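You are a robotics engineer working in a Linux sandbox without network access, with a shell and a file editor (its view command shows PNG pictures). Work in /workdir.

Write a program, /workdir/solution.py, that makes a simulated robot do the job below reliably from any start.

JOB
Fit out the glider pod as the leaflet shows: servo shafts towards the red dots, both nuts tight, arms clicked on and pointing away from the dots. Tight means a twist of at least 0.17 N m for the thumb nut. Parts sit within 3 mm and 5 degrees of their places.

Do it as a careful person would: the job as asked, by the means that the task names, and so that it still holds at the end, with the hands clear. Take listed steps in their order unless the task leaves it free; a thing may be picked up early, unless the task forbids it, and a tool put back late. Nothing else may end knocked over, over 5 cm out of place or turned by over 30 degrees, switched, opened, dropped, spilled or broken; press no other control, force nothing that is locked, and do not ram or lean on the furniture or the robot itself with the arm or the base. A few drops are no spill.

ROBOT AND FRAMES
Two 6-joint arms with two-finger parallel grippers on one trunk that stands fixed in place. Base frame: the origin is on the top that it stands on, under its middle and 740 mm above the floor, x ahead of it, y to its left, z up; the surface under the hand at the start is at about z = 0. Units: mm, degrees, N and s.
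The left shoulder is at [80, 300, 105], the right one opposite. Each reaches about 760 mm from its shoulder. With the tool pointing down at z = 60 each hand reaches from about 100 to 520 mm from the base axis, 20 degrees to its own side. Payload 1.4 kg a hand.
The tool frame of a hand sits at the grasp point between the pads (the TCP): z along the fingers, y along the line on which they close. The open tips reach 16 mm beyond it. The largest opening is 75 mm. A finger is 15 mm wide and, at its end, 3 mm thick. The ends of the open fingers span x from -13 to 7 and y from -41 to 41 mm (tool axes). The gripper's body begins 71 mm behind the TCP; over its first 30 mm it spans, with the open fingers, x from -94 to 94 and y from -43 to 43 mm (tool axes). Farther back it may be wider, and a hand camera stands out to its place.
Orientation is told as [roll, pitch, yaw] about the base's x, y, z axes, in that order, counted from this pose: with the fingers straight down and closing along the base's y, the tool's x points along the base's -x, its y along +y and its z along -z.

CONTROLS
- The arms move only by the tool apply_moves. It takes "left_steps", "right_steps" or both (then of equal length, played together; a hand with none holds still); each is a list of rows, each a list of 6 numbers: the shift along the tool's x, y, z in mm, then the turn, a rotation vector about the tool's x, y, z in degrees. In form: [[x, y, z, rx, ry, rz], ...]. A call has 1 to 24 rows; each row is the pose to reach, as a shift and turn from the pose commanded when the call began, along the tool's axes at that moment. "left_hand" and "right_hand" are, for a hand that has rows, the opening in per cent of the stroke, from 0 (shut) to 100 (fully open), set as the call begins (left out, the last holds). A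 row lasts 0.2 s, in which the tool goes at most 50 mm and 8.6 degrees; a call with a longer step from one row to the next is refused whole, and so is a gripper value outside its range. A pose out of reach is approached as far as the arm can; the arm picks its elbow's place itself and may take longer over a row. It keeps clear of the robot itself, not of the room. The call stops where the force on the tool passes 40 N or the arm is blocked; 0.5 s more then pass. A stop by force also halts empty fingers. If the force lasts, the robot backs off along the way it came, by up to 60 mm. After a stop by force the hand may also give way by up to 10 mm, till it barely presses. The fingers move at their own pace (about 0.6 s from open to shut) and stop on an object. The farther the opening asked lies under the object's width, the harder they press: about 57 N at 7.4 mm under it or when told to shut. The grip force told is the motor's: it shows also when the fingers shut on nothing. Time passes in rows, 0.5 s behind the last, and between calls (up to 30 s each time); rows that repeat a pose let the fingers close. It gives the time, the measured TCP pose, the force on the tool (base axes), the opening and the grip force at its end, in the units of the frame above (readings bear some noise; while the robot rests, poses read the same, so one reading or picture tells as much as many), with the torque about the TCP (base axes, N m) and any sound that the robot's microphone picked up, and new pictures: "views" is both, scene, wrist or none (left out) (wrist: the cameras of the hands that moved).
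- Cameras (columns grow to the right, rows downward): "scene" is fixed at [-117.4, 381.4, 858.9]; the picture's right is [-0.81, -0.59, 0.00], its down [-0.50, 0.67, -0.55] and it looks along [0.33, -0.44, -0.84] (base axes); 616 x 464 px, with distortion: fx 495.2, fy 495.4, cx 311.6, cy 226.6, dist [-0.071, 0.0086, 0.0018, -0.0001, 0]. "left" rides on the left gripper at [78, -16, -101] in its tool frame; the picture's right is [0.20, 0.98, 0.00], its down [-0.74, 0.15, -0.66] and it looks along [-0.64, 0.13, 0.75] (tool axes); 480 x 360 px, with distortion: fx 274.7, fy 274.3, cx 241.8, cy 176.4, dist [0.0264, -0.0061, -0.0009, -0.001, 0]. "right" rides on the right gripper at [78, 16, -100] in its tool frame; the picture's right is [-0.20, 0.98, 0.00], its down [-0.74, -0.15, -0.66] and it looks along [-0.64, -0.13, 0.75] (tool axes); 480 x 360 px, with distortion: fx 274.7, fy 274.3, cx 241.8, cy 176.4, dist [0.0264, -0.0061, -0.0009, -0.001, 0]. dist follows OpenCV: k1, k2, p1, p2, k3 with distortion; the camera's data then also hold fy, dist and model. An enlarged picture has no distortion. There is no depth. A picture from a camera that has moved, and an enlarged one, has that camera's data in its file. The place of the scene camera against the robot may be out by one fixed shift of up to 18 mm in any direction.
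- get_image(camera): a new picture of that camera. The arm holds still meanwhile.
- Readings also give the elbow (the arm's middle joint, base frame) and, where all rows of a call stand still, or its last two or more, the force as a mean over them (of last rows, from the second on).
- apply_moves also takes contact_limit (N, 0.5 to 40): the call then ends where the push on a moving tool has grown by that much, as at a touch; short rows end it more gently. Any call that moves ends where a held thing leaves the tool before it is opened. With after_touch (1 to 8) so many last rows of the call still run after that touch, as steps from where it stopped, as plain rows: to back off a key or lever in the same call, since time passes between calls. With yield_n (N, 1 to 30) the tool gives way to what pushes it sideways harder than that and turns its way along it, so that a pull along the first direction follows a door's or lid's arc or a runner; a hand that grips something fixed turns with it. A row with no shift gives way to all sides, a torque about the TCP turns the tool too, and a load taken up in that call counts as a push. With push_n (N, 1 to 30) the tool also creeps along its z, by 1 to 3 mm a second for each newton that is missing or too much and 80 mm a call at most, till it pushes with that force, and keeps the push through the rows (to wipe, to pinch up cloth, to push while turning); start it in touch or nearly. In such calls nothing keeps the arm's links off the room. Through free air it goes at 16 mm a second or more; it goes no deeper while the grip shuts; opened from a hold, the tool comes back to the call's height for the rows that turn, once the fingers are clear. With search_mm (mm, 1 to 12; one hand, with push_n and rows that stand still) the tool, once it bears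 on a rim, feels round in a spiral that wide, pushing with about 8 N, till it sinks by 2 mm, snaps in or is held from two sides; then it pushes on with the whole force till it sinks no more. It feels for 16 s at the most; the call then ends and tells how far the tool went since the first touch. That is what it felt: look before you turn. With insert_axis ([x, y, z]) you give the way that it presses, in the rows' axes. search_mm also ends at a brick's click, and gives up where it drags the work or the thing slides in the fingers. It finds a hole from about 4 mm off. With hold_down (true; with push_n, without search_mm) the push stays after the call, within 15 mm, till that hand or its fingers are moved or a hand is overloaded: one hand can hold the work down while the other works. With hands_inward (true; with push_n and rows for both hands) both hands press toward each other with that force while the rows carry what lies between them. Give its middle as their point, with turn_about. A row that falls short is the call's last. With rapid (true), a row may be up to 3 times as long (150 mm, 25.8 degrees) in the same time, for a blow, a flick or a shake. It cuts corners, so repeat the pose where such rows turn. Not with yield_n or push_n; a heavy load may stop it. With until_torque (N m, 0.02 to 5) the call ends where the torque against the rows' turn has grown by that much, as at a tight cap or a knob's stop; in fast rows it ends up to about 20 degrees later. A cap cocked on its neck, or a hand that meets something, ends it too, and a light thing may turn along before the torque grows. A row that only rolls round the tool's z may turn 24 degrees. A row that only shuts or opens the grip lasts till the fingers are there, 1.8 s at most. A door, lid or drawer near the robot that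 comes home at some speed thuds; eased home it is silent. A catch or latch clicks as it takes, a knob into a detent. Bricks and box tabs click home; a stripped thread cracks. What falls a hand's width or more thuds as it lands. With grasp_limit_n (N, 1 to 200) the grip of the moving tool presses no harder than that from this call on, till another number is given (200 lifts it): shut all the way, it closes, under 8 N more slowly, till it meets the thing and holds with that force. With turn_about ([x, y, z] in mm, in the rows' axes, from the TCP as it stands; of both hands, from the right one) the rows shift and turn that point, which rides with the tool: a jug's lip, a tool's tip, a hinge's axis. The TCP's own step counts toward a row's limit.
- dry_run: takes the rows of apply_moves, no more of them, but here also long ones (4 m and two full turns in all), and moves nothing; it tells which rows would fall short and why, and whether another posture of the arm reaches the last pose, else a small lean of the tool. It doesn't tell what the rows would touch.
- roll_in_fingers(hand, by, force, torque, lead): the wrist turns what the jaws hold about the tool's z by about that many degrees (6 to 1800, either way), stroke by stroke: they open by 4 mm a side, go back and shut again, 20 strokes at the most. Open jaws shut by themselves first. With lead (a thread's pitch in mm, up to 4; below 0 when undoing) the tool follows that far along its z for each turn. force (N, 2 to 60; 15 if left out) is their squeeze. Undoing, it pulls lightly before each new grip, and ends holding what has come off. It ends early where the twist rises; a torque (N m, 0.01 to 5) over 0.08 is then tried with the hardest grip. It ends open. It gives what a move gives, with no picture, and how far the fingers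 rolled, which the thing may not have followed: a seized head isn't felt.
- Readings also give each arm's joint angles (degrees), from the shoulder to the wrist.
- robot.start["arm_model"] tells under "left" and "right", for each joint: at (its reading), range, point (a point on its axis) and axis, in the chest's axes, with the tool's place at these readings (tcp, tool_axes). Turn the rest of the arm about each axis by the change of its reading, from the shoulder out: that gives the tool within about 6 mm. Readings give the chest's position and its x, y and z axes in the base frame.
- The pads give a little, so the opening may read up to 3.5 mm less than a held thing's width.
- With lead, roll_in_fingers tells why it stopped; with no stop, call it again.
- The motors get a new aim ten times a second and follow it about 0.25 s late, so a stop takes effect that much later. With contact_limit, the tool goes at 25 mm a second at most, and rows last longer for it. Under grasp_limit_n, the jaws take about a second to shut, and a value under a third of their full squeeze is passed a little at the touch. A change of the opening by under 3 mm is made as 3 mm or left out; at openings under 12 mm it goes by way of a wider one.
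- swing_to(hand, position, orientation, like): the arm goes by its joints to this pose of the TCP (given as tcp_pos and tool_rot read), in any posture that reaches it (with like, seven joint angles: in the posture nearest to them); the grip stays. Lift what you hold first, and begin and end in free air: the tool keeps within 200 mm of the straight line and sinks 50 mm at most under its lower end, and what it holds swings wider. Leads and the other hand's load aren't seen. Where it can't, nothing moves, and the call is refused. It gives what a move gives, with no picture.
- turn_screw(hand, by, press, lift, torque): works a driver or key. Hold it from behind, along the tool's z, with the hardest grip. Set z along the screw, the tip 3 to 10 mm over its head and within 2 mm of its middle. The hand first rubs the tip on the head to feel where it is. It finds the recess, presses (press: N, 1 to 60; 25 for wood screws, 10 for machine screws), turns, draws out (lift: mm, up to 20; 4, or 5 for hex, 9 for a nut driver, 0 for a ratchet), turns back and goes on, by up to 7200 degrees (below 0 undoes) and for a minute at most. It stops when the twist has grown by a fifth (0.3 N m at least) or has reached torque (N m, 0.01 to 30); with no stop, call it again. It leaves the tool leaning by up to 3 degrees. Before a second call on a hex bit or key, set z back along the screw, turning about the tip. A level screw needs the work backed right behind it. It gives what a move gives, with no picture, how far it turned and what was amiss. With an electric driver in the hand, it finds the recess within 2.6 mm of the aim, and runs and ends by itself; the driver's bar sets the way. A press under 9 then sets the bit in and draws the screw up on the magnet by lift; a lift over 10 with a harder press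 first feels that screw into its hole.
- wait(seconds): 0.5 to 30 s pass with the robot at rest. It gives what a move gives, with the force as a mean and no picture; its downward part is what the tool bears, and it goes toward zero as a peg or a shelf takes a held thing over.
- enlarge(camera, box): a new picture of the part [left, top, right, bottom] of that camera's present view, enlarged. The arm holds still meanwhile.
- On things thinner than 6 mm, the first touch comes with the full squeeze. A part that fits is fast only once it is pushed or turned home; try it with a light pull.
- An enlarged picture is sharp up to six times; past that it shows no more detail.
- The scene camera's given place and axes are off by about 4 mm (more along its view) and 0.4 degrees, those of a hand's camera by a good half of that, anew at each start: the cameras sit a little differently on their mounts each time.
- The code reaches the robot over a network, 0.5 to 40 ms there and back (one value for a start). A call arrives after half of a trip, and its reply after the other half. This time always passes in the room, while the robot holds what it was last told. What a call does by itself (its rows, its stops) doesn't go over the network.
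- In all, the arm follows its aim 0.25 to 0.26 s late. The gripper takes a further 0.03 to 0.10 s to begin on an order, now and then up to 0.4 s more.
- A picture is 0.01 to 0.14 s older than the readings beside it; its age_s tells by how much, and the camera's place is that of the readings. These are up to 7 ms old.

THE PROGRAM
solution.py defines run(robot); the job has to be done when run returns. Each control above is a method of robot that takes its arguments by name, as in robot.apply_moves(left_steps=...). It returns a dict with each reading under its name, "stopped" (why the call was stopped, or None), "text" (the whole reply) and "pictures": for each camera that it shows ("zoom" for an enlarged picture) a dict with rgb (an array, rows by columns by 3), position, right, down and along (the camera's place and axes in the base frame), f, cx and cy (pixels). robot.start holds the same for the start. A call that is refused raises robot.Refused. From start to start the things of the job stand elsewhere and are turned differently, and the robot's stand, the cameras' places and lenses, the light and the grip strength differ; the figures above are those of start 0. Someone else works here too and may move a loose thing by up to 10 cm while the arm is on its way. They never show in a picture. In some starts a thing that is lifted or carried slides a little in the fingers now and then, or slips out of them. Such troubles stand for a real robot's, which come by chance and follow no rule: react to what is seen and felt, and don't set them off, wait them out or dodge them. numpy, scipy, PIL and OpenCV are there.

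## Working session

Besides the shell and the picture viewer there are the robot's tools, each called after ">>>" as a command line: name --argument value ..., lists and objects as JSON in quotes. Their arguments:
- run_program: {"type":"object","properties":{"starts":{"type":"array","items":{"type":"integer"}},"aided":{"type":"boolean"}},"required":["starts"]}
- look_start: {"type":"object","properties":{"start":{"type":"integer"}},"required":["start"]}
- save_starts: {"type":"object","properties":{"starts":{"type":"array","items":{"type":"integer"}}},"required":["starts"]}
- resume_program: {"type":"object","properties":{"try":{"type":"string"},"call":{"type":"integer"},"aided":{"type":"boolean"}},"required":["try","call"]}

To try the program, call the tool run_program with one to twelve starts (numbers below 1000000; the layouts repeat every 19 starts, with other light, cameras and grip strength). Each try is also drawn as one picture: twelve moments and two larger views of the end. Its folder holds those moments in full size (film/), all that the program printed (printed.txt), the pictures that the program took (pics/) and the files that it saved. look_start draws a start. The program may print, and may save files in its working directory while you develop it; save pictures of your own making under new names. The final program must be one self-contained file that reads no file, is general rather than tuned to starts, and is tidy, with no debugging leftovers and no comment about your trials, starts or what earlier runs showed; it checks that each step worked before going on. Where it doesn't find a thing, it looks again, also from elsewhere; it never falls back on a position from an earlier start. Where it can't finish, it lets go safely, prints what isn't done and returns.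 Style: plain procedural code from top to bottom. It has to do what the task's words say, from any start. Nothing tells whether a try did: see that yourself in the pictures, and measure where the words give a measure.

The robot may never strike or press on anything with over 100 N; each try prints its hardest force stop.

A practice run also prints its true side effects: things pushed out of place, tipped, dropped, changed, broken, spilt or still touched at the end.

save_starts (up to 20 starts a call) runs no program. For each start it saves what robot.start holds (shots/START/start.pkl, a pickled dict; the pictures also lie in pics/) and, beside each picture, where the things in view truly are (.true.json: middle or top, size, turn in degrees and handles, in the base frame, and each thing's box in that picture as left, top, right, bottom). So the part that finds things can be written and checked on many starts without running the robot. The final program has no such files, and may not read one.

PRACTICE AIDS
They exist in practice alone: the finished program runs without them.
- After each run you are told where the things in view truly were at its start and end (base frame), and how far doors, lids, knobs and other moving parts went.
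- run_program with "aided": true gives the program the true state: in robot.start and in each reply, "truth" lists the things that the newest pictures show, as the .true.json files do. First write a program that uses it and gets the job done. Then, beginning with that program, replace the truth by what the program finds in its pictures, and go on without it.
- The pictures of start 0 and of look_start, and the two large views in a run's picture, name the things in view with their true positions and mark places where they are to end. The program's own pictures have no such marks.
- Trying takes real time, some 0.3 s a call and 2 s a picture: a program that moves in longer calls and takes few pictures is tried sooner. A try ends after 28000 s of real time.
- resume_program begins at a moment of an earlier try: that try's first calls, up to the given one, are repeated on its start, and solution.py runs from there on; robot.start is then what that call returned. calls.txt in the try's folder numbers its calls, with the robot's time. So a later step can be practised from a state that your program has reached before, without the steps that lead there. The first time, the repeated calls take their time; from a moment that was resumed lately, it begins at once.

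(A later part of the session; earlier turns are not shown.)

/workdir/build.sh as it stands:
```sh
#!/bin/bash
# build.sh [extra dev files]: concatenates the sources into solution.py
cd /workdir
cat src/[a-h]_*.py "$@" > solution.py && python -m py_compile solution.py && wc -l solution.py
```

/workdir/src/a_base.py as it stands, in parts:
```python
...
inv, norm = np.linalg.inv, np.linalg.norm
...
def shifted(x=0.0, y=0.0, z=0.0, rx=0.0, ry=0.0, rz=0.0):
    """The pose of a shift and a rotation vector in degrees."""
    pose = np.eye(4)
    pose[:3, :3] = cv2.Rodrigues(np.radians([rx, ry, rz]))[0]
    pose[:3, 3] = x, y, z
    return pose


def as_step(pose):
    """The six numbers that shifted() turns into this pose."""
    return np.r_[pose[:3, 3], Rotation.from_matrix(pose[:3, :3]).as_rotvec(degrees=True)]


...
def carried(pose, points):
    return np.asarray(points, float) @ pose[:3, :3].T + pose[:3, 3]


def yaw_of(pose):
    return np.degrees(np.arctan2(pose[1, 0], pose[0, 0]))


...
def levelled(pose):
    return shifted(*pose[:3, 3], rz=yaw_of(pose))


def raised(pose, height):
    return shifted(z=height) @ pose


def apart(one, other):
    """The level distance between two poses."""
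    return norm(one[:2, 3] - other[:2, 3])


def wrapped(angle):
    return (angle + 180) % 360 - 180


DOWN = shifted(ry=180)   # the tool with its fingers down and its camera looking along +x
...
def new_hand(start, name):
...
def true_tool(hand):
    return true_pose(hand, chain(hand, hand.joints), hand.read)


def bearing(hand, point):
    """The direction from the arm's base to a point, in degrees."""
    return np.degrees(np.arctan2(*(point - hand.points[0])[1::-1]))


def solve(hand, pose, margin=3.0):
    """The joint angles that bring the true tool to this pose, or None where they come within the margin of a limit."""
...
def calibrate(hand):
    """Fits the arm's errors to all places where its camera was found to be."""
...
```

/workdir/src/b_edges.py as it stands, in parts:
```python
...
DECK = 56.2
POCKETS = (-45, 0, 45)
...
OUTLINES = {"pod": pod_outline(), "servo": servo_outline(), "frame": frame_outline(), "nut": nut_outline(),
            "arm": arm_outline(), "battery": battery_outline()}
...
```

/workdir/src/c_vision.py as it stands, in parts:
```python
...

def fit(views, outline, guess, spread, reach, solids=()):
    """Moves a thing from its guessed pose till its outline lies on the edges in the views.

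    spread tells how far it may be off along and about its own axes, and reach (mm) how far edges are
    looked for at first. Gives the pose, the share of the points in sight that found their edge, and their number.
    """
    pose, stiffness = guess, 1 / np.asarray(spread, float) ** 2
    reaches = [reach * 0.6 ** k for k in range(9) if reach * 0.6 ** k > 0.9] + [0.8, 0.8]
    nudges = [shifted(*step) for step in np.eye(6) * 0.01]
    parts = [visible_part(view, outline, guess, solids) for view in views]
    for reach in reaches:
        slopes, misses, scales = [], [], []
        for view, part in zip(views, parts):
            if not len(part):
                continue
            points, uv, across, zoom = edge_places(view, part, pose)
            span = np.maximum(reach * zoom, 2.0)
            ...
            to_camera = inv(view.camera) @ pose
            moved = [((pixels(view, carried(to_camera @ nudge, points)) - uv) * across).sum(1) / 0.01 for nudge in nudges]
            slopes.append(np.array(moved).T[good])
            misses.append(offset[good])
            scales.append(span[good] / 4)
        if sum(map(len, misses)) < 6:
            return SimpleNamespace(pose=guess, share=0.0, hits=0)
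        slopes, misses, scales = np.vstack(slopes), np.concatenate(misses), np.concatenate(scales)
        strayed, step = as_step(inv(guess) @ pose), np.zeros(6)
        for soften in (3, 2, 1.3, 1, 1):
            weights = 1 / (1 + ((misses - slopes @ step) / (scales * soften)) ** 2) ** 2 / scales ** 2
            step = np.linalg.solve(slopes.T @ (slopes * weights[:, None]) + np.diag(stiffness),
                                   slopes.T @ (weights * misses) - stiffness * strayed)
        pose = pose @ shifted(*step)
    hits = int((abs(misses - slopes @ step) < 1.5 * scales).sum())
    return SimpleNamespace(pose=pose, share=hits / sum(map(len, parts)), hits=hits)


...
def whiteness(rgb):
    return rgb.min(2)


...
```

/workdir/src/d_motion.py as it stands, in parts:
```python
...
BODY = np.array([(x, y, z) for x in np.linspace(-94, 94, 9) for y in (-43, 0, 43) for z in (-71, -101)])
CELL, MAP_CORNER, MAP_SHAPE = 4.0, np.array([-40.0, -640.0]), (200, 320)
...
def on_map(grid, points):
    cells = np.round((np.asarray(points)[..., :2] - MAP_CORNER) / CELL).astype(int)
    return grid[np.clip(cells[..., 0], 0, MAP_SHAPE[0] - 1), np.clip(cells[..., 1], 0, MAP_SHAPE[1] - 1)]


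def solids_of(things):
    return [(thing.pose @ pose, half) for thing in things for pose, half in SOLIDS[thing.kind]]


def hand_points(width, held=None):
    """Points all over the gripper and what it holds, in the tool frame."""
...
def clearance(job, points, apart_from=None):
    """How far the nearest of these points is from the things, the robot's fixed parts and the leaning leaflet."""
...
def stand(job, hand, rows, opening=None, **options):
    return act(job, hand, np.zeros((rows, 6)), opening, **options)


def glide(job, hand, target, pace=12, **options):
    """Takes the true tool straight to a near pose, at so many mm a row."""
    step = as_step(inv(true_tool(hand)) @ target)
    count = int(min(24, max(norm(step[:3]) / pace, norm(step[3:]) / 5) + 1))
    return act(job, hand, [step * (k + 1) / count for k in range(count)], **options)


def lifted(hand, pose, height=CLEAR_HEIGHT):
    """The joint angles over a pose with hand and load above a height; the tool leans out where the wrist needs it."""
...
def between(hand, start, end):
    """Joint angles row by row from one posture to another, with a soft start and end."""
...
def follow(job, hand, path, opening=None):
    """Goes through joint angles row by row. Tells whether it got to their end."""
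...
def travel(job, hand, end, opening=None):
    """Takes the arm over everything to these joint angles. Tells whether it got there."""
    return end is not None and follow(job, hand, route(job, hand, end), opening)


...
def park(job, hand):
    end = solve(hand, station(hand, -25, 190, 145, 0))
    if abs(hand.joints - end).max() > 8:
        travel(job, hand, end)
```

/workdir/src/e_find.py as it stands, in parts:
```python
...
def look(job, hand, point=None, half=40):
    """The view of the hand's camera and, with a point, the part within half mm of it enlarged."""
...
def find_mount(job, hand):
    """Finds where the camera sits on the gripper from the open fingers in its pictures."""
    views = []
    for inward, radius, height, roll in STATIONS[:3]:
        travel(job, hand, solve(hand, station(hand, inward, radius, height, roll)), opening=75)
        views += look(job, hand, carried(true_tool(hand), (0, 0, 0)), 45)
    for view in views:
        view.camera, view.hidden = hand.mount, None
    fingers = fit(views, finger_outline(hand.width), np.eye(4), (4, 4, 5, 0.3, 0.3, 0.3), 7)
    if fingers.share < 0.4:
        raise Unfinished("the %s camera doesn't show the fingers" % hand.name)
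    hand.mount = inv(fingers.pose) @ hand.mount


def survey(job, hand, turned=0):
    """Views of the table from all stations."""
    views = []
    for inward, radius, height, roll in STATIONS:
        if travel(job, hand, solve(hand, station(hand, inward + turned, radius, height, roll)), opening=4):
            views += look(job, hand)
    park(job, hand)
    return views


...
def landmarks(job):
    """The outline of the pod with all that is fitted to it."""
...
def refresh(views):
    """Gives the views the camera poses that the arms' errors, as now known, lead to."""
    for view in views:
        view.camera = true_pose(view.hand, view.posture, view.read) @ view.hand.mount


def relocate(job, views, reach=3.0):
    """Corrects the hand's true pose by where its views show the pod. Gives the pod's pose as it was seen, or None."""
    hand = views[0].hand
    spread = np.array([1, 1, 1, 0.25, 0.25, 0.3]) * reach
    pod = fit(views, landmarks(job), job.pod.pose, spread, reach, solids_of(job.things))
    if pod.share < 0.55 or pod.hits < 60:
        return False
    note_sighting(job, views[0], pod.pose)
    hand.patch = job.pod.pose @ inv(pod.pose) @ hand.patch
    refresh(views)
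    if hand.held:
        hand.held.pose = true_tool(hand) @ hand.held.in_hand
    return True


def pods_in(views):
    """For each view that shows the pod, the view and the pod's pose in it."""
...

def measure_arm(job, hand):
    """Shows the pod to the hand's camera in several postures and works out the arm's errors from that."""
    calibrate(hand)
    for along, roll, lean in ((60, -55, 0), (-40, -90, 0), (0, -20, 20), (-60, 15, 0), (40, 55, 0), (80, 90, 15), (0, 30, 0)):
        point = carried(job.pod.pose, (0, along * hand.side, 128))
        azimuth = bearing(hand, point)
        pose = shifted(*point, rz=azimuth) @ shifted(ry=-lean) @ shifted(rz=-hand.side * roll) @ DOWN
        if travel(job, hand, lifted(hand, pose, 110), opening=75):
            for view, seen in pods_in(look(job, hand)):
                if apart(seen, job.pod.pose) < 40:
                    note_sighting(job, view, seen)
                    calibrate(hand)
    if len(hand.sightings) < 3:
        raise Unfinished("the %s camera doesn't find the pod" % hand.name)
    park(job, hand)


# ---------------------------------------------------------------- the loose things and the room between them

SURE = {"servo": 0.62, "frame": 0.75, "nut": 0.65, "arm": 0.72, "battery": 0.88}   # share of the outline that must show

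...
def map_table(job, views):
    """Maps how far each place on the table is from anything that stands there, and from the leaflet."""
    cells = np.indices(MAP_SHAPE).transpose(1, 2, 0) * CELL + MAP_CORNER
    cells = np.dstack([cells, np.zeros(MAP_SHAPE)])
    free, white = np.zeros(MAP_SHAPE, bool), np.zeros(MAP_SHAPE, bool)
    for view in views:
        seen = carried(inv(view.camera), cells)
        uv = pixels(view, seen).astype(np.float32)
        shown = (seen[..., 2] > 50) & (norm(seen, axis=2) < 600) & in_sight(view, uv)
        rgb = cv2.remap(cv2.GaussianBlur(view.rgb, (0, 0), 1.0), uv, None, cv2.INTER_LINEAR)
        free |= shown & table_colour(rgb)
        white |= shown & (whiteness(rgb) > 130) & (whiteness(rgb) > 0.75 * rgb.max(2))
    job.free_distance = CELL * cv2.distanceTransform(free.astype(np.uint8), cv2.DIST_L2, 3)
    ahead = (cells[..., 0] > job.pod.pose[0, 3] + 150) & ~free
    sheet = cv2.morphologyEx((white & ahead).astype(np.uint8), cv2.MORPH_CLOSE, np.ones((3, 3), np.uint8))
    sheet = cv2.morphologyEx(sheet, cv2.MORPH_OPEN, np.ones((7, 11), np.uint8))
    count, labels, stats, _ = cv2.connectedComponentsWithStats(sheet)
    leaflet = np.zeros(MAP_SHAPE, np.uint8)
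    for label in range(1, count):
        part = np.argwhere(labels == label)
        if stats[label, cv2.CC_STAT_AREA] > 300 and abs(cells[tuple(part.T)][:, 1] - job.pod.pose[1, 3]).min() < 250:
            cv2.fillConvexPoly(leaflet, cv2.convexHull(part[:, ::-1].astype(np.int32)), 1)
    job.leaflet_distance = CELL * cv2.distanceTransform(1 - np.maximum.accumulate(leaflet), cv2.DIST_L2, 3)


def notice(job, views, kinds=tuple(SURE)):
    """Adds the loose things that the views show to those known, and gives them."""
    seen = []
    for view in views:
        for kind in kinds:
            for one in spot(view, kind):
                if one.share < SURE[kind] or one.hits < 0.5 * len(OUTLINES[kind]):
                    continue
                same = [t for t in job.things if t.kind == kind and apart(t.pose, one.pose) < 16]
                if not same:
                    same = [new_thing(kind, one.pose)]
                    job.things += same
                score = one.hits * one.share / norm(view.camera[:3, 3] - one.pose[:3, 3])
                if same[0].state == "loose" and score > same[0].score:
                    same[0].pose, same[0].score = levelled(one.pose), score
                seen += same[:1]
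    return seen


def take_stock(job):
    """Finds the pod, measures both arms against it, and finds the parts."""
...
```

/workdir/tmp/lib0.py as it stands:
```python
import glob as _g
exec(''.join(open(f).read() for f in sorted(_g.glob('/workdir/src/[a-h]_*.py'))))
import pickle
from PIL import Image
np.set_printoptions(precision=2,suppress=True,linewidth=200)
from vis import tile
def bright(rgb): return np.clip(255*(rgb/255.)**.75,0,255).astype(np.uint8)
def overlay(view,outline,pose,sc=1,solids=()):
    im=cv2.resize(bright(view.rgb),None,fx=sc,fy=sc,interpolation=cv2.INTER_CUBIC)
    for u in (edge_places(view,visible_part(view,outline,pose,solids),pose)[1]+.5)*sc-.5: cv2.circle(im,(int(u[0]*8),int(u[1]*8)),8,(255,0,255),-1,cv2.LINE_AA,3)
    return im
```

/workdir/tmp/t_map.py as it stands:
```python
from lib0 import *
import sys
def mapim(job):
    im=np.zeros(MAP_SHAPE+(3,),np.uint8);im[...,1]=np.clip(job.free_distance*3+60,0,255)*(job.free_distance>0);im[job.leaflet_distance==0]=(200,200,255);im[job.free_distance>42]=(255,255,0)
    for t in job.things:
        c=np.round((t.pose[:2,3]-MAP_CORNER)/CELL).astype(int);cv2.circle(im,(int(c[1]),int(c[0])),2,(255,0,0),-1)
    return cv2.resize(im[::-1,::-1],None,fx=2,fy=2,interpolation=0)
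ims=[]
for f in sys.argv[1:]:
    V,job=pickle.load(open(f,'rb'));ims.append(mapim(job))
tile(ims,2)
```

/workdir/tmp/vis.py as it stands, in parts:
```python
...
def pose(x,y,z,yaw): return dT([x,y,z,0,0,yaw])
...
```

View /workdir/tmp/a.png

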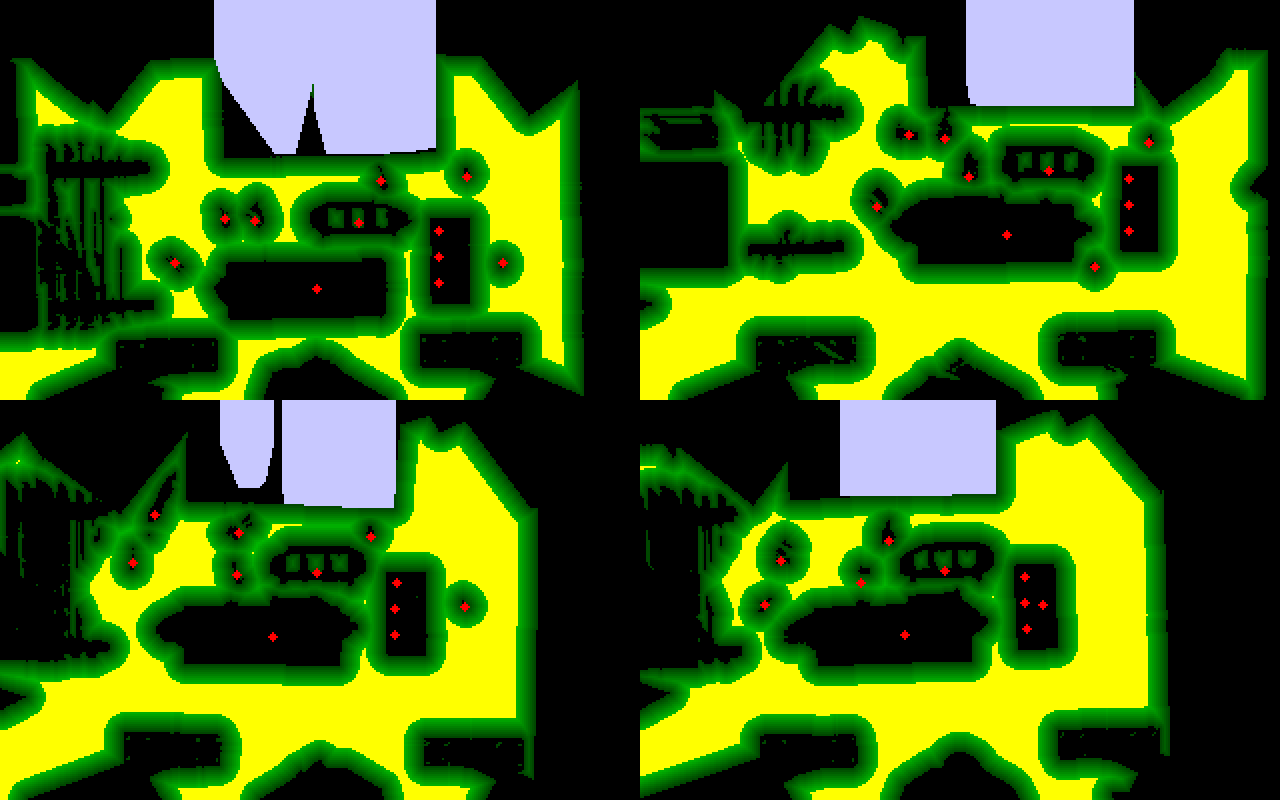

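```bash
cd /workdir && export OMP_NUM_THREADS=1 && python - <<'EOF'
s=open('src/e_find.py').read()
s=s.replace("(whiteness(rgb) > 130) & (whiteness(rgb) > 0.75 * rgb.max(2))","(rgb[..., 0] > 135)")
s=s.replace("free, white = np","free, bright = np").replace("white |= shown","bright |= shown")
i=s.index("    ahead = (cells");j=s.index("def notice")
s=s[:i]+'''    pod_x, pod_y = job.pod.pose[:2, 3]
    sheet = bright & ~free & (cells[..., 0] > pod_x + 170) & (abs(cells[..., 1] - pod_y) < 300)
    sheet = cv2.morphologyEx(sheet.astype(np.uint8), cv2.MORPH_CLOSE, np.ones((3, 3), np.uint8))
    sheet = cv2.morphologyEx(sheet, cv2.MORPH_OPEN, np.ones((7, 13), np.uint8))
    if sheet.any():
        cv2.fillConvexPoly(sheet, cv2.convexHull(cv2.findNonZero(sheet)), 1)
        job.leaflet_distance = CELL * cv2.distanceTransform(1 - np.maximum.accumulate(sheet), cv2.DIST_L2, 3)


'''+s[j:]
s=s.replace('''    calibrate(hand)
    for along''','''    views = []
    calibrate(hand)
    for along''').replace('''            for view, seen in pods_in(look(job, hand)):''','''            views += look(job, hand)
            for view, seen in pods_in(views[-1:]):''').replace('''the pod" % hand.name)
    park(job, hand)
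''','''the pod" % hand.name)
    park(job, hand)
    return views
''').replace('''        measure_arm(job, hand)
    refresh''','''        views += measure_arm(job, hand)
    refresh''')
open('src/e_find.py','w').write(s)
s=open('tmp/t_map.py').read()
s=s.replace("ims.append(mapim(job))","vs=[v[0] for v in V if len(v)==1]\n    for v in vs: v.rgb=v.rgb.astype(np.float32)\n    refresh(vs);map_table(job,vs);job.things=[job.pod];notice(job,vs);print([t.kind[0] for t in job.things]);ims.append(mapim(job))")
open('tmp/t_map.py','w').write(s)
EOF
cd tmp; python t_map.py ../runs/009_start{0,4,9,11}/survey.pkl
```

```text
['p', 's', 's', 'b', 's', 'n', 'n', 'a', 'a', 'a', 'f']
['p', 's', 's', 's', 'b', 'f', 'n', 'a', 'a', 'a', 'n']
['p', 's', 'b', 's', 'f', 's', 'n', 'n', 'a', 'a', 'a']
['p', 's', 's', 'b', 's', 'f', 'n', 'a', 'a', 'a', 'n', 'a']
```

View /workdir/tmp/a.png

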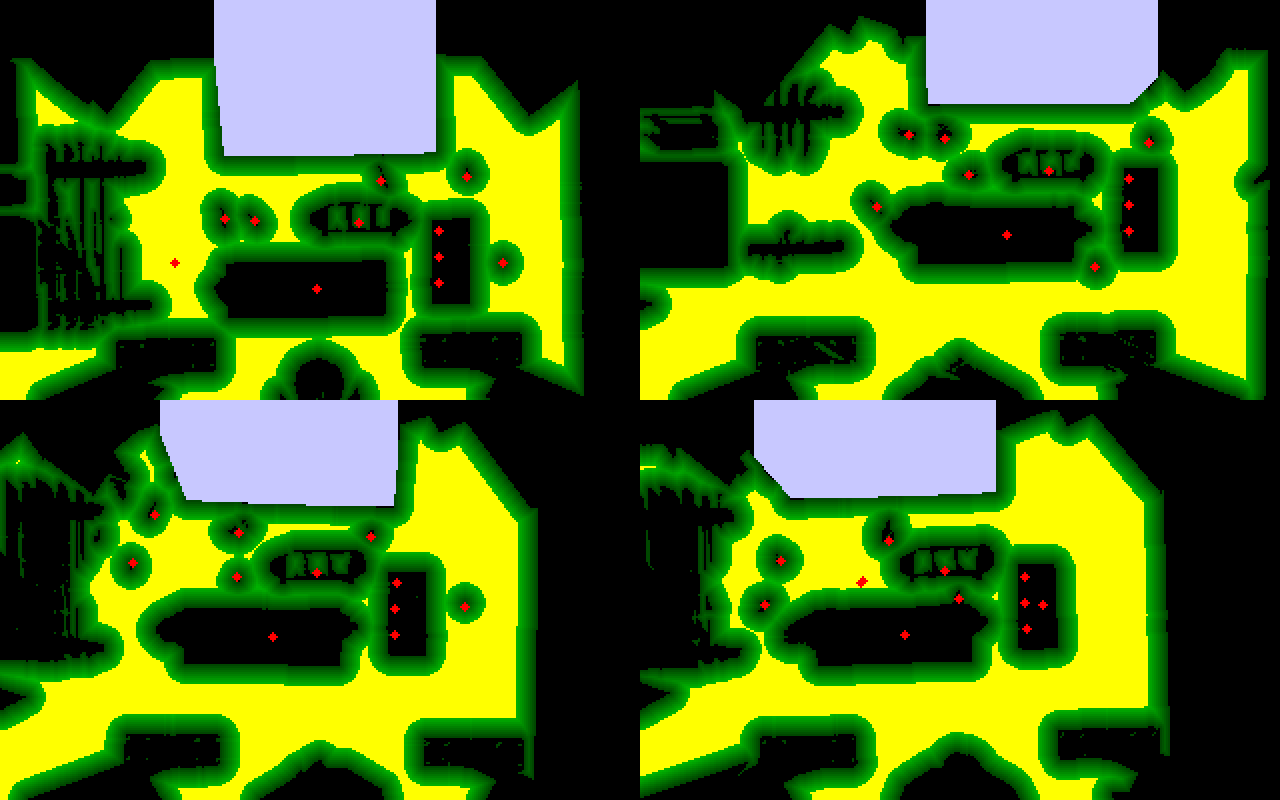

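```bash
cd /workdir && export OMP_NUM_THREADS=1 && python - <<'EOF'
s=open('src/c_vision.py').read()
s=s.replace("def fit(views, outline, guess, spread, reach, solids=()):","def fit(views, outline, guess, spread, reach, solids=(), pivot=np.eye(4)):")
s=s.replace('''    spread tells how far it may be off along and about its own axes, and reach (mm) how far edges are
    looked for at first. Gives the pose, the share of the points in sight that found their edge, and their number.''','''    spread tells how far it may be off along and about the axes of the pivot (a pose in its own frame), and
    reach (mm) how far edges are looked for at first. Points behind the solids are left out.
    Gives the pose, the share of the points in sight that found their edge, and their number.''')
s=s.replace("nudges = [shifted(*step) for step","nudges = [pivot @ shifted(*step) @ inv(pivot) for step")
s=s.replace("as_step(inv(guess) @ pose), np","as_step(inv(guess @ pivot) @ pose @ pivot), np")
s=s.replace("pose = pose @ shifted(*step)\n","pose = pose @ pivot @ shifted(*step) @ inv(pivot)\n")
open('src/c_vision.py','w').write(s)

s=open('src/e_find.py').read()
s=s.replace('''Gives the pod's pose as it was seen, or None."""''','''Tells whether they do."""''')
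s=s.replace('''    spread = np.array([1, 1, 1, 0.25, 0.25, 0.3]) * reach
    pod = fit(views, landmarks(job), job.pod.pose, spread, reach, solids_of(job.things))
''','''    pod = fit(views, landmarks(job), job.pod.pose, (2, 2, 2, 0.5, 0.5, 0.5), reach, solids_of(job.things),
              inv(job.pod.pose) @ true_tool(hand))
''')
s=s.replace('''    free, bright = np.zeros(MAP_SHAPE, bool), np.zeros(MAP_SHAPE, bool)
''','')
s=s.replace("        free |= shown","        job.free |= shown").replace("        bright |= shown","        job.bright |= shown")
s=s.replace("distanceTransform(free.astype","distanceTransform(job.free.astype").replace("sheet = bright & ~free &","sheet = job.bright & ~job.free &")
s=s.replace('''SURE = {"servo": 0.62, "frame": 0.75, "nut": 0.65, "arm": 0.72, "battery": 0.88}''','''SURE = {"servo": 0.62, "frame": 0.75, "battery": 0.88, "nut": 0.65, "arm": 0.72}''')
open('src/e_find.py','w').write(s)
EOF
cat > src/f_handle.py <<'EOF'


# ---------------------------------------------------------------- choosing a grip

# For each kind: the tool's turn on it, its width there, the fingertips' height on it and how little that grip is liked.
GRIPS = {
    "servo": [(0, 20, 29.5, 0), (180, 20, 29.5, 1), (90, 40, 31, 3), (270, 40, 31, 3)],
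    "frame": [(0, 56, -1, 0), (180, 56, -1, 0)],
    "nut": [(turn, 24, 4.5, 0) for turn in range(0, 360, 20)],
    "arm": [(0, 11.6, 1.5, 0)],
    "battery": [(0, 29, 19, 0), (180, 29, 19, 0), (90, 52, 19, 3), (270, 52, 19, 3)],
}
HEIGHTS = {"servo": 46, "frame": 4, "nut": 13, "arm": 10, "battery": 29}
DEPTHS = {"servo": 26.8, "frame": 16.6, "nut": 12, "arm": 4, "battery": 23}   # from the first touch to its place
TURNS = {"servo": [0], "frame": [0, 180], "nut": range(0, 360, 20), "arm": [0], "battery": [0, 180]}


def grips_for(kind):
    grips = []
    for turn, width, height, cost in GRIPS[kind]:
        for lean in (0, 12, -12, 24, -24, 34):
            pose = shifted(z=height + 0.08 * abs(lean), rz=turn) @ shifted(ry=-lean) @ shifted(z=15) @ DOWN
            grips.append(SimpleNamespace(pose=pose, width=width, lean=lean, opening=min(75, width + 20),
                                         over=HEIGHTS[kind] - height + 10, cost=cost + abs(lean) / 5))
    return sorted(grips, key=lambda grip: grip.cost)


def reaches(hand, tool, lift, margin):
    return solve(hand, raised(tool, lift), margin) is not None and solve(hand, tool, margin + 1) is not None


def pick_cost(job, hand, thing, pose, grip, margin=2.5):
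    """How awkward it is to take the thing at this pose with this grip; infinite where it can't be done."""
    tool = pose @ grip.pose
    if not reaches(hand, tool, grip.over, margin):
        return np.inf
    points = carried(tool, hand_points(grip.opening))
    room = clearance(job, points, thing)
    low = points[points[:, 2] < 10]
    clutter = max(0, 8 - on_map(job.free_distance, low).min()) if len(low) else 0
    return np.inf if room < 1 else grip.cost + 0.8 * max(0, 10 - room) + 0.5 * clutter


def fitting_pose(job, hand, thing, goal, grip, margin=2.5):
    """The goal, turned as the thing's shape allows, that this hand and grip reach best; or None."""
    if thing.kind == "nut" and grip.lean:
        return None
    poses = [goal @ shifted(rz=turn) for turn in TURNS[thing.kind]]
    poses.sort(key=lambda pose: abs(wrapped(yaw_of(pose @ grip.pose @ DOWN) - bearing(hand, goal[:3, 3]))))
    tool = poses[0] @ grip.pose
    if reaches(hand, tool, DEPTHS[thing.kind] + 6, margin) and clearance(job, carried(tool, BODY)) > 5:
        return poses[0]
    return None


def free_places(job, thing, middle):
    """Places on the table with room for the thing, the nearest to a middle first."""
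    places = np.array([(x, y, 0) for x in range(90, 480, 15) for y in range(-420, 421, 15)], float)
    places = places[on_map(job.free_distance, places) > (30 if thing.kind == "nut" else 40)]
    chosen = []
    for place in places[np.argsort(norm(places - middle, axis=1))]:
        if all(norm(place - other) > 40 for other in chosen) and clearance(job, place[None] + (0, 0, 10), thing) > 42:
            chosen.append(place)
    return chosen[:20]


def plan(job, thing, goal):
    """How to take the thing: hand, grip and the pose to bring it to, which is the goal or a place to grip it anew."""
    holds = [(hand, grip) for hand in job.hands for grip in grips_for(thing.kind)]
    first = [(pick_cost(job, hand, thing, thing.pose, grip), hand, grip) for hand, grip in holds]
    first = sorted((one for one in first if one[0] < np.inf), key=lambda one: one[0])
    for cost, hand, grip in first:
        pose = fitting_pose(job, hand, thing, goal, grip)
        if pose is not None:
            return SimpleNamespace(thing=thing, hand=hand, grip=grip, pose=pose, final=True, cost=cost)
    if not first or thing.kind in ("arm", "frame"):
        return None
    second = [(hand, grip) for hand, grip in holds if not grip.lean and fitting_pose(job, hand, thing, goal, grip, 4) is not None]
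    for place in free_places(job, thing, (thing.pose[:3, 3] + goal[:3, 3]) / 2 - (60, 0, 0)):
        for cost, hand, grip in first[:3]:
            for roll in (0, 45, -45, 90, -90):
                pose = shifted(*place, rz=bearing(hand, place) + roll - yaw_of(grip.pose @ DOWN))
                if pick_cost(job, hand, thing, pose, grip, 4) < grip.cost + 3 and any(
                        pick_cost(job, other, thing, pose, hold, 7) < 3.5 for other, hold in second):
                    return SimpleNamespace(thing=thing, hand=hand, grip=grip, pose=pose, final=False, cost=cost + 20)
    return None


# ---------------------------------------------------------------- picking up and putting down

def middle_of(thing):
    return carried(thing.pose, (0, 0, 0.7 * HEIGHTS[thing.kind]))


def find_again(job, hand, thing):
    """Looks closely at a loose thing and corrects its pose. Tells whether it is where it was thought to be."""
    views = look(job, hand, middle_of(thing), 75 if thing.kind == "frame" else 38)
    for reach in (4, 8):
        one = fit(views, OUTLINES[thing.kind], thing.pose, (5, 5, 4, 0.7, 0.7, 8), reach, solids_of([thing]))
        if one.share > SURE[thing.kind] - 0.08 and one.hits > 0.5 * len(OUTLINES[thing.kind]):
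            thing.pose, thing.score = levelled(one.pose), np.inf
            return True
    job.things.remove(thing)
    notice(job, views[:1])
    return False


def find_held(hand, views):
    """Corrects how the held thing sits in the fingers. Tells whether it is there."""
    thing = hand.held
    spread = (3, 0.6, 3, 0.7, 4, 4 if thing.kind in ("nut", "arm") else 0.7)
    for reach in (2.5, 6):
        one = fit(views, OUTLINES[thing.kind], thing.pose, spread, reach, solids_of([thing]), inv(thing.in_hand) @ shifted(z=10))
        if one.share > 0.55:
            thing.pose, thing.in_hand = one.pose, inv(true_tool(hand)) @ one.pose
            return True
    return False


def holding(hand, grip):
    return grip.width - 5 < hand.width < grip.width + 3


def pick(job, way):
    """Takes the thing and lifts it a little. Tells whether the hand holds it."""
    thing, hand, grip = way.thing, way.hand, way.grip
    for other in job.hands:
        if other is not hand:
            park(job, other)
    calibrate(hand)
    if not travel(job, hand, lifted(hand, thing.pose @ grip.pose), grip.opening) or not find_again(job, hand, thing):
        return False
    for _ in range(3):
        over = solve(hand, raised(thing.pose @ grip.pose, grip.over), 1)
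        if over is None or not follow(job, hand, between(hand, hand.joints, over)) or not find_again(job, hand, thing):
            return False
        if apart(true_tool(hand), thing.pose @ grip.pose) < 3:
            break
    tool = thing.pose @ grip.pose
    glide(job, hand, raised(tool, 4), 8)
    glide(job, hand, tool, 3)
    stand(job, hand, 1, 0)
    if not holding(hand, grip):
        stand(job, hand, 1, grip.opening)
        glide(job, hand, raised(tool, grip.over))
        return False
    thing.state, thing.in_hand, hand.held = "held", inv(true_tool(hand)) @ thing.pose, thing
    glide(job, hand, raised(tool, grip.over), 6)
    return holding(hand, grip) and find_held(hand, look(job, hand, carried(true_tool(hand), (0, 0, 20)), 45))


def line_up(job, hand, pose, slack=0.35):
    """Brings the held thing to a pose close over the pod, by sight of both. Tells whether it could see them."""
    for _ in range(5):
        glide(job, hand, pose @ inv(hand.held.in_hand), 5)
        views = look(job, hand, pose[:3, 3], 45)
        if not find_held(hand, views) or not relocate(job, views):
            return False
        miss = as_step(inv(pose) @ hand.held.pose)
        if norm(miss[:2]) < slack and abs(miss[2]) < 2 and abs(miss[3:]).max() < 0.6:
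            break
    return True
EOF
cat > src/x_dev.py <<'EOF'


import pickle,time,sys
np.set_printoptions(precision=2,suppress=True,linewidth=200)
VIEWS=[];NCALL=[0];LAST={};FITS=[]
def say(*a): print(*[('%.2f'%x if isinstance(x,float) else x) for x in a],file=LOG,flush=True)
LOG=open('log.txt','w')
class Spy:
    def __init__(s,r): s.r=r;s.start=r.start;s.Refused=r.Refused
    def __getattr__(s,n):
        def f(**k):
            NCALL[0]+=1;rep=getattr(s.r,n)(**k)
            if 'truth' in rep and rep['truth']: LAST['truth']=rep['truth']
            if 't' in rep: LAST['reply']={a:b for a,b in rep.items() if a!='pictures'}
            extra=[l for l in rep['text'].split('\n') if not l.startswith(('t:','left_','right_','chest'))] if 't' in rep else []
            if rep.get('stopped') or extra: say('  #%d'%NCALL[0],n,'STOP' if rep.get('stopped') else '',rep.get('stopped') or '',' | '.join(extra)[:400])
            return rep
        return f
_look=look
def look(*a,**k):
    v=_look(*a,**k);VIEWS.append([SimpleNamespace(**{**vars(x),'rgb':x.rgb.astype(np.uint8),'hand':x.hand.name}) for x in v])
    for x in v: x.index=len(VIEWS)-1
    return v
_fit=fit
def fit(views,outline,guess,spread,reach,solids=(),pivot=np.eye(4)):
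    f=_fit(views,outline,guess,spread,reach,solids,pivot);who=sys._getframe(1).f_code.co_name
    if who not in('<listcomp>','spot'):
        say('    v%d'%views[0].index,who,'sh',float(f.share),f.hits,as_step(inv(guess@pivot)@f.pose@pivot))
        FITS.append(dict(view=views[0].index,who=who,cams=[v.camera for v in views],outline=outline,guess=guess,spread=spread,reach=reach,solids=list(solids),pivot=pivot,pose=f.pose))
    return f
def dump(job):
    r=job.robot;job.robot=None;pickle.dump((VIEWS,FITS,job),open('views.pkl','wb'));job.robot=r
def state(hand,tag=''):
    r=LAST['reply'];h=hand.name
    say('  #%d'%NCALL[0],tag,'F',np.array(r[h+'_ft_force']),'M',np.array(r[h+'_moment']),'w',r[h+'_gripper_width'],r[h+'_grasp_force'])
EOF
cat > src/x_exp.py <<'EOF'
def run(robot):
    job=SimpleNamespace(robot=Spy(robot),things=[],leaflet_distance=np.full(MAP_SHAPE,500.),free=np.zeros(MAP_SHAPE,bool),bright=np.zeros(MAP_SHAPE,bool),hands=[new_hand(robot.start,n) for n in('left','right')])
    try: go(job)
    finally: dump(job)
def go(job):
    take_stock(job)
    for y in POCKETS:
        goal=job.pod.pose@shifted(0,y,DECK-26.8)
        t0=time.time();ways=[plan(job,t,goal) for t in job.things if t.kind=='servo' and t.state=='loose']
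        ways=[w for w in ways if w and w.final];say('plan',time.time()-t0,len(ways))
        if not ways: continue
        way=min(ways,key=lambda w:w.cost);hand=way.hand;thing=way.thing
        say('way',hand.name,way.grip.width,way.grip.lean,way.cost,thing.pose[:3,3])
        if not pick(job,way): say('pick failed');return
        state(hand,'picked')
        hover=raised(goal,26.8+4)
        travel(job,hand,solve(hand,raised(hover,4)@inv(thing.in_hand),1))
        say('lined',line_up(job,hand,hover),as_step(inv(hover)@thing.pose))
        for h in(27,24,21,18,10,2,-2):
            glide(job,hand,raised(goal,h)@inv(thing.in_hand),2.5)
            state(hand,'h%d %s'%(h,as_step(inv(goal)@true_tool(hand)@thing.in_hand)))
            if (inv(goal)@true_tool(hand)@thing.in_hand)[2,3]>h+5: break
        views=look(job,hand,goal[:3,3]+(0,0,30),45)
        stand(job,hand,1,way.grip.width+10);hand.held=None;thing.state='fitted';thing.pose=goal
        glide(job,hand,raised(true_tool(hand),25))
        views=look(job,hand,goal[:3,3]+(0,0,30),45);thing.state='loose'
        relocate(job,views);f=fit(views,OUTLINES['servo'],goal,(3,3,5,2,2,3),4,solids_of(job.things));thing.state='fitted'
EOF
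./build.sh src/x_dev.py src/x_exp.py
```

```text
1058 solution.py
```

>>> run_program --starts '[1]' --aided true

```text
start 1: the program ran to its end; ended at 245 s after 229 calls; force stops 0; side effects: none; picture: runs/010_start1/film.png
truly, at the start (base frame, mm): standard servo middle [464.0, 234.0, 23.0], turned 32.0 degrees; standard servo middle [395.0, 51.0, 23.0], turned -107.0 degrees; standard servo middle [419.0, 136.0, 23.0], turned -106.0 degrees; clamp frame middle [414.0, -85.0, 18.0], turned -90.0 degrees; receiver battery middle [397.0, 225.0, 15.0], turned 45.0 degrees; servo arm middle [282.0, -243.0, 21.0], turned -90.0 degrees; servo arm middle [334.0, -243.0, 21.0], turned -90.0 degrees; servo arm middle [386.0, -243.0, 21.0], turned -90.0 degrees; thumb nut middle [483.0, -55.0, 7.0], turned 13.0 degrees; thumb nut middle [243.0, -318.0, 7.0], turned -38.0 degrees; top spar middle [394.0, 343.0, 15.0], turned 0.0 degrees; top spar middle [394.0, 374.0, 15.0], turned 0.0 degrees; trailing edge strip middle [394.0, 405.0, 18.0], turned 0.0 degrees; leading edge strip middle [394.0, 436.0, 20.0], turned 0.0 degrees; slotted spar middle [394.0, 467.0, 19.0], turned 0.0 degrees; slotted spar middle [394.0, 498.0, 19.0], turned 0.0 degrees
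truly, at the end (base frame, mm): standard servo middle [463.0, 238.0, 23.0], turned 32.0 degrees; standard servo middle [285.0, -9.0, 67.0], turned -90.0 degrees; standard servo middle [285.0, -45.0, 53.0], turned -91.0 degrees; clamp frame middle [414.0, -85.0, 18.0], turned -90.0 degrees; receiver battery middle [397.0, 225.0, 15.0], turned 45.0 degrees; servo arm middle [282.0, -243.0, 21.0], turned -90.0 degrees; servo arm middle [334.0, -243.0, 21.0], turned -90.0 degrees; servo arm middle [386.0, -243.0, 21.0], turned -90.0 degrees; thumb nut middle [483.0, -55.0, 7.0], turned 13.0 degrees; thumb nut middle [243.0, -318.0, 7.0], turned -38.0 degrees; top spar middle [394.0, 343.0, 15.0], turned 0.0 degrees; top spar middle [394.0, 374.0, 15.0], turned 0.0 degrees; trailing edge strip middle [394.0, 405.0, 18.0], turned 0.0 degrees; leading edge strip middle [394.0, 436.0, 20.0], turned 0.0 degrees; slotted spar middle [394.0, 467.0, 19.0], turned 0.0 degrees; slotted spar middle [394.0, 498.0, 19.0], turned 0.0 degrees
```

```bash
cd /workdir; cat runs/010_start1/log.txt
```

```text
  #1 apply_moves   left joints allow a turn about the tool's z of: [120.0, -120.0]
  #5 apply_moves   left joints allow a turn about the tool's z of: [190.0, -70.0]
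  #9 apply_moves   left joints allow a turn about the tool's z of: [190.0, -60.0]
    v0 find_mount sh 0.80 381 [ 2.26 -1.03 -1.29  0.1   0.35  0.11]
  #13 apply_moves   left joints allow a turn about the tool's z of: [120.0, -120.0]
  #16 apply_moves   left joints allow a turn about the tool's z of: [190.0, -70.0]
  #19 apply_moves   left joints allow a turn about the tool's z of: [190.0, -70.0]
  #22 apply_moves   left joints allow a turn about the tool's z of: [180.0, -60.0]
  #25 apply_moves   left joints allow a turn about the tool's z of: [120.0, -120.0]
  #28 apply_moves   left joints allow a turn about the tool's z of: [10.0, -230.0]
  #31 apply_moves   left joints allow a turn about the tool's z of: [60.0, -190.0]
  #34 apply_moves   left joints allow a turn about the tool's z of: [10.0, -230.0]
  #37 apply_moves   left joints allow a turn about the tool's z of: [130.0, -120.0]
  #38 apply_moves   right joints allow a turn about the tool's z of: [120.0, -120.0]
  #42 apply_moves   right joints allow a turn about the tool's z of: [70.0, -190.0]
  #46 apply_moves   right joints allow a turn about the tool's z of: [60.0, -190.0]
    v11 find_mount sh 0.97 458 [ 2.03  1.72 -4.01 -0.31  0.22 -0.13]
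  #50 apply_moves   right joints allow a turn about the tool's z of: [120.0, -120.0]
  #53 apply_moves   right joints allow a turn about the tool's z of: [60.0, -190.0]
  #56 apply_moves   right joints allow a turn about the tool's z of: [70.0, -190.0]
  #59 apply_moves   right joints allow a turn about the tool's z of: [60.0, -180.0]
  #62 apply_moves   right joints allow a turn about the tool's z of: [120.0, -120.0]
  #65 apply_moves   right joints allow a turn about the tool's z of: [230.0, -10.0]
  #68 apply_moves   right joints allow a turn about the tool's z of: [190.0, -60.0]
  #71 apply_moves   right joints allow a turn about the tool's z of: [230.0, -10.0]
  #74 apply_moves   right joints allow a turn about the tool's z of: [130.0, -130.0]
  #75 apply_moves   left joints allow a turn about the tool's z of: [170.0, -70.0]
  #78 apply_moves   left joints allow a turn about the tool's z of: [210.0, -30.0]
  #81 apply_moves   left joints allow a turn about the tool's z of: [140.0, -100.0]
  #84 apply_moves   left joints allow a turn about the tool's z of: [100.0, -140.0]
  #87 apply_moves   left joints allow a turn about the tool's z of: [60.0, -180.0]
  #90 apply_moves   left joints allow a turn about the tool's z of: [30.0, -210.0]
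  #93 apply_moves   left joints allow a turn about the tool's z of: [90.0, -150.0]
  #96 apply_moves   left joints allow a turn about the tool's z of: [130.0, -120.0]
  #97 apply_moves   right joints allow a turn about the tool's z of: [70.0, -170.0]
  #100 apply_moves   right joints allow a turn about the tool's z of: [30.0, -20.0]
  #103 apply_moves   right joints allow a turn about the tool's z of: [100.0, -140.0]
  #106 apply_moves   right joints allow a turn about the tool's z of: [140.0, -100.0]
  #109 apply_moves   right joints allow a turn about the tool's z of: [180.0, -60.0]
  #112 apply_moves   right joints allow a turn about the tool's z of: [220.0, -30.0]
  #115 apply_moves   right joints allow a turn about the tool's z of: [150.0, -80.0]
  #118 apply_moves   right joints allow a turn about the tool's z of: [130.0, -120.0]
plan 0.32 3
way left 20 12 2.40 [418.26 132.92  -1.16]
  #119 apply_moves   left joints allow a turn about the tool's z of: [130.0, -110.0]
    v36 find_again sh 0.87 184 [-1.21  1.66  0.45  1.06 -0.32  0.2 ]
  #123 apply_moves   left joints allow a turn about the tool's z of: [130.0, -110.0]
    v37 find_again sh 0.81 163 [ 1.55  1.18 -0.22  1.5  -1.05  0.25]
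  #127 apply_moves   left joints allow a turn about the tool's z of: [130.0, -110.0]
  #128 apply_moves   left joints allow a turn about the tool's z of: [130.0, -110.0]
  #129 apply_moves   left joints allow a turn about the tool's z of: [130.0, -110.0]
  #130 apply_moves   left joints allow a turn about the tool's z of: [130.0, -110.0]
    v38 find_held sh 0.76 113 [ 0.38 -0.13 -0.31  0.25 -1.3   0.07]
  #133 picked F [-1.6  0.3 -1. ] M [-0.02 -0.04 -0.03] w 19.00 54.90
  #134 apply_moves   left joints allow a turn about the tool's z of: [180.0, -60.0]
  #135 apply_moves   left joints allow a turn about the tool's z of: [180.0, -60.0]
    v39 find_held sh 0.71 104 [-0.23  0.16  0.33 -0.69 -0.17 -0.28]
    v39 relocate sh 0.88 274 [-0.11  0.58 -0.33 -0.15 -0.41  0.01]
  #139 apply_moves   left joints allow a turn about the tool's z of: [180.0, -60.0]
    v40 find_held sh 0.72 108 [ 0.15  0.11 -0.17 -0.75  0.25 -0.37]
    v40 relocate sh 0.82 251 [-0.92  0.29  0.12  0.08  0.07 -0.12]
  #143 apply_moves   left joints allow a turn about the tool's z of: [180.0, -60.0]
    v41 find_held sh 0.76 115 [ 0.89 -0.01 -0.95 -0.44  1.38 -0.44]
    v41 relocate sh 0.89 271 [-0.13  0.07 -0.13 -0.06 -0.08 -0.07]
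  #147 apply_moves   left joints allow a turn about the tool's z of: [180.0, -60.0]
    v42 find_held sh 0.70 105 [-1.03  0.12  0.99 -0.07 -1.71  0.09]
    v42 relocate sh 0.88 269 [ 0.01  0.07  0.1   0.02 -0.03  0.  ]
  #151 apply_moves   left joints allow a turn about the tool's z of: [180.0, -60.0]
    v43 find_held sh 0.73 104 [ 0.08  0.04 -0.13 -0.13 -0.03 -0.1 ]
    v43 relocate sh 0.88 268 [-0.41  0.25  0.23 -0.06  0.06 -0.03]
lined True [ 0.68 -0.1   2.18 -0.21 -0.58  0.16]
  #155 apply_moves   left joints allow a turn about the tool's z of: [170.0, -60.0]
  #155 h27 [ 0.14  0.96 26.59  0.03  0.11 -0.31] F [-4.9  5.8 -2.5] M [ 0.   -0.04  0.04] w 19.00 55.40
  #156 apply_moves   left joints allow a turn about the tool's z of: [180.0, -60.0]
  #156 h24 [-0.31  0.51 24.37  0.21  0.1   0.13] F [-2.9  3.3 -1.7] M [ 0.    0.01 -0.04] w 19.00 55.50
  #157 apply_moves   left joints allow a turn about the tool's z of: [180.0, -60.0]
  #157 h21 [ 0.85  0.58 21.94 -0.09 -0.18  0.08] F [ 4.2 -6.7  2. ] M [0.05 0.02 0.  ] w 19.00 54.70
  #158 apply_moves   left joints allow a turn about the tool's z of: [180.0, -60.0]
  #158 h18 [ 0.41  0.06 17.04 -0.09 -0.19 -0.02] F [ 0.6  0.1 -0.1] M [ 0.04 -0.01  0.  ] w 19.00 55.00
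  #159 apply_moves   left joints allow a turn about the tool's z of: [180.0, -60.0]
  #159 h10 [0.49 0.24 9.69 0.02 0.11 0.09] F [-4.   5.6 -2.6] M [ 0.01 -0.02  0.03] w 19.00 54.60
  #160 apply_moves   left joints allow a turn about the tool's z of: [180.0, -60.0]
  #160 h2 [-0.41 -0.62  2.81  0.11 -0.2  -0.19] F [ 1.3 -1.6  2. ] M [ 0.02  0.03 -0.03] w 19.00 55.30
  #161 apply_moves   left joints allow a turn about the tool's z of: [180.0, -60.0]
  #161 h-2 [ 0.22 -0.3  -0.16 -0.29 -0.17  0.04] F [ 2.7 -3.7  2.4] M [ 0.07 -0.06  0.03] w 19.00 55.00
  #165 apply_moves   left joints allow a turn about the tool's z of: [180.0, -60.0]
  #166 apply_moves   left joints allow a turn about the tool's z of: [180.0, -60.0]
    v45 relocate sh 0.91 275 [ 0.75 -0.72 -0.18  0.03  0.12  0.  ]
    v45 go sh 0.96 156 [-0.39  0.28 -0.55  0.16  0.8  -0.5 ]
plan 0.22 2
way left 20 0 0.00 [390.62  52.55  -1.43]
  #170 apply_moves   left joints allow a turn about the tool's z of: [140.0, -100.0]
    v46 find_again sh 0.82 180 [ 0.27 -1.41  0.98  0.57 -0.96 -0.29]
  #174 apply_moves   left joints allow a turn about the tool's z of: [140.0, -100.0]
    v47 find_again sh 0.91 192 [ 0.19  1.7  -0.3   1.32 -0.79  0.41]
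  #178 apply_moves   left joints allow a turn about the tool's z of: [140.0, -100.0]
  #179 apply_moves   left joints allow a turn about the tool's z of: [140.0, -100.0]
  #180 apply_moves   left joints allow a turn about the tool's z of: [140.0, -100.0]
  #181 apply_moves   left joints allow a turn about the tool's z of: [140.0, -100.0]
    v48 find_held sh 0.78 115 [ 0.66  0.17 -0.89  0.65 -1.23 -0.01]
  #184 picked F [-0.5 -1.  -0.3] M [ 0.   -0.02  0.  ] w 19.00 54.70
  #185 apply_moves   left joints allow a turn about the tool's z of: [170.0, -70.0]
  #186 apply_moves   left joints allow a turn about the tool's z of: [170.0, -70.0]
    v49 find_held sh 0.79 118 [ 0.54 -0.41 -0.08  1.77  2.36  0.76]
    v49 relocate sh 0.88 435 [ 0.79 -0.21 -0.06 -0.05 -0.23  0.11]
  #190 apply_moves   left joints allow a turn about the tool's z of: [170.0, -70.0]
    v50 find_held sh 0.90 133 [ 0.2   0.08 -0.27 -0.86  0.45 -0.19]
    v50 relocate sh 0.90 435 [ 0.29  0.14 -0.23 -0.02 -0.02  0.05]
  #194 apply_moves   left joints allow a turn about the tool's z of: [170.0, -70.0]
    v51 find_held sh 0.73 108 [ 2.82 -0.6  -3.55  1.26  2.1   0.27]
    v51 relocate sh 0.91 445 [-0.1  -0.26  0.33 -0.    0.    0.01]
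  #198 apply_moves   left joints allow a turn about the tool's z of: [170.0, -70.0]
    v52 find_held sh 0.74 111 [-2.62  0.01  3.    1.3  -2.15  0.3 ]
    v52 relocate sh 0.88 431 [-0.13  0.23 -0.08  0.03 -0.04 -0.13]
  #202 apply_moves   left joints allow a turn about the tool's z of: [170.0, -70.0]
    v53 find_held sh 0.65 93 [ 0.87 -0.51 -1.15  1.88  0.47  0.29]
    v53 relocate sh 0.91 445 [ 0.2   0.27 -0.25 -0.06  0.21  0.04]
lined True [ 0.06 -1.38  3.56 -1.99 -0.31 -0.35]
  #206 apply_moves   left joints allow a turn about the tool's z of: [170.0, -60.0]
  #206 h27 [-0.43 -1.41 27.73 -0.22 -0.12 -0.2 ] F [-0.8  1.5 -1.3] M [ 0.01  0.05 -0.06] w 19.00 54.90
  #207 apply_moves   left joints allow a turn about the tool's z of: [170.0, -60.0]
  #207 h24 [ 0.23 -1.3  27.55 -0.33 -0.32  0.19] F [ 1.8 -2.6  3. ] M [ 0.04  0.04 -0.03] w 19.00 55.40
  #208 apply_moves   left joints allow a turn about the tool's z of: [170.0, -60.0]
  #208 h21 [ 0.93 -0.73 26.9  -0.53 -0.42  0.29] F [-2.   1.3  3.3] M [0.   0.03 0.04] w 19.00 55.30
  #212 apply_moves   left joints allow a turn about the tool's z of: [170.0, -60.0]
  #213 apply_moves   left hand out of reach, approached as far as the arm can: row 3 (row 3: joint 4 at its end (1 is at the shoulder); short by 9.0 mm and 0.0 degrees) | left joints allow a turn about the tool's z of: [10.0, -70.0]
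    v55 relocate sh 0.84 393 [-0.68  0.96  0.27 -0.11  0.09 -0.09]
    v55 go sh 0.19 33 [ 0.67 -1.8   5.43 -0.95 -2.67  0.52]
plan 0.10 1
way left 40 0 3.00 [467.05 230.52  -1.56]
  #217 apply_moves   left joints allow a turn about the tool's z of: [160.0, -80.0]
    v56 find_again sh 0.93 219 [ 1.98  1.16  0.78 -0.65  0.22  0.69]
  #221 apply_moves   left joints allow a turn about the tool's z of: [160.0, -80.0]
    v57 find_again sh 0.93 220 [-0.16 -0.52 -0.04 -0.68  0.19  0.04]
  #225 apply_moves   left joints allow a turn about the tool's z of: [160.0, -80.0]
  #226 apply_moves   left joints allow a turn about the tool's z of: [160.0, -80.0]
  #227 apply_moves   left joints allow a turn about the tool's z of: [160.0, -80.0]
  #228 apply_moves   left joints allow a turn about the tool's z of: [160.0, -80.0]
  #229 apply_moves   left joints allow a turn about the tool's z of: [160.0, -80.0]
pick failed
```

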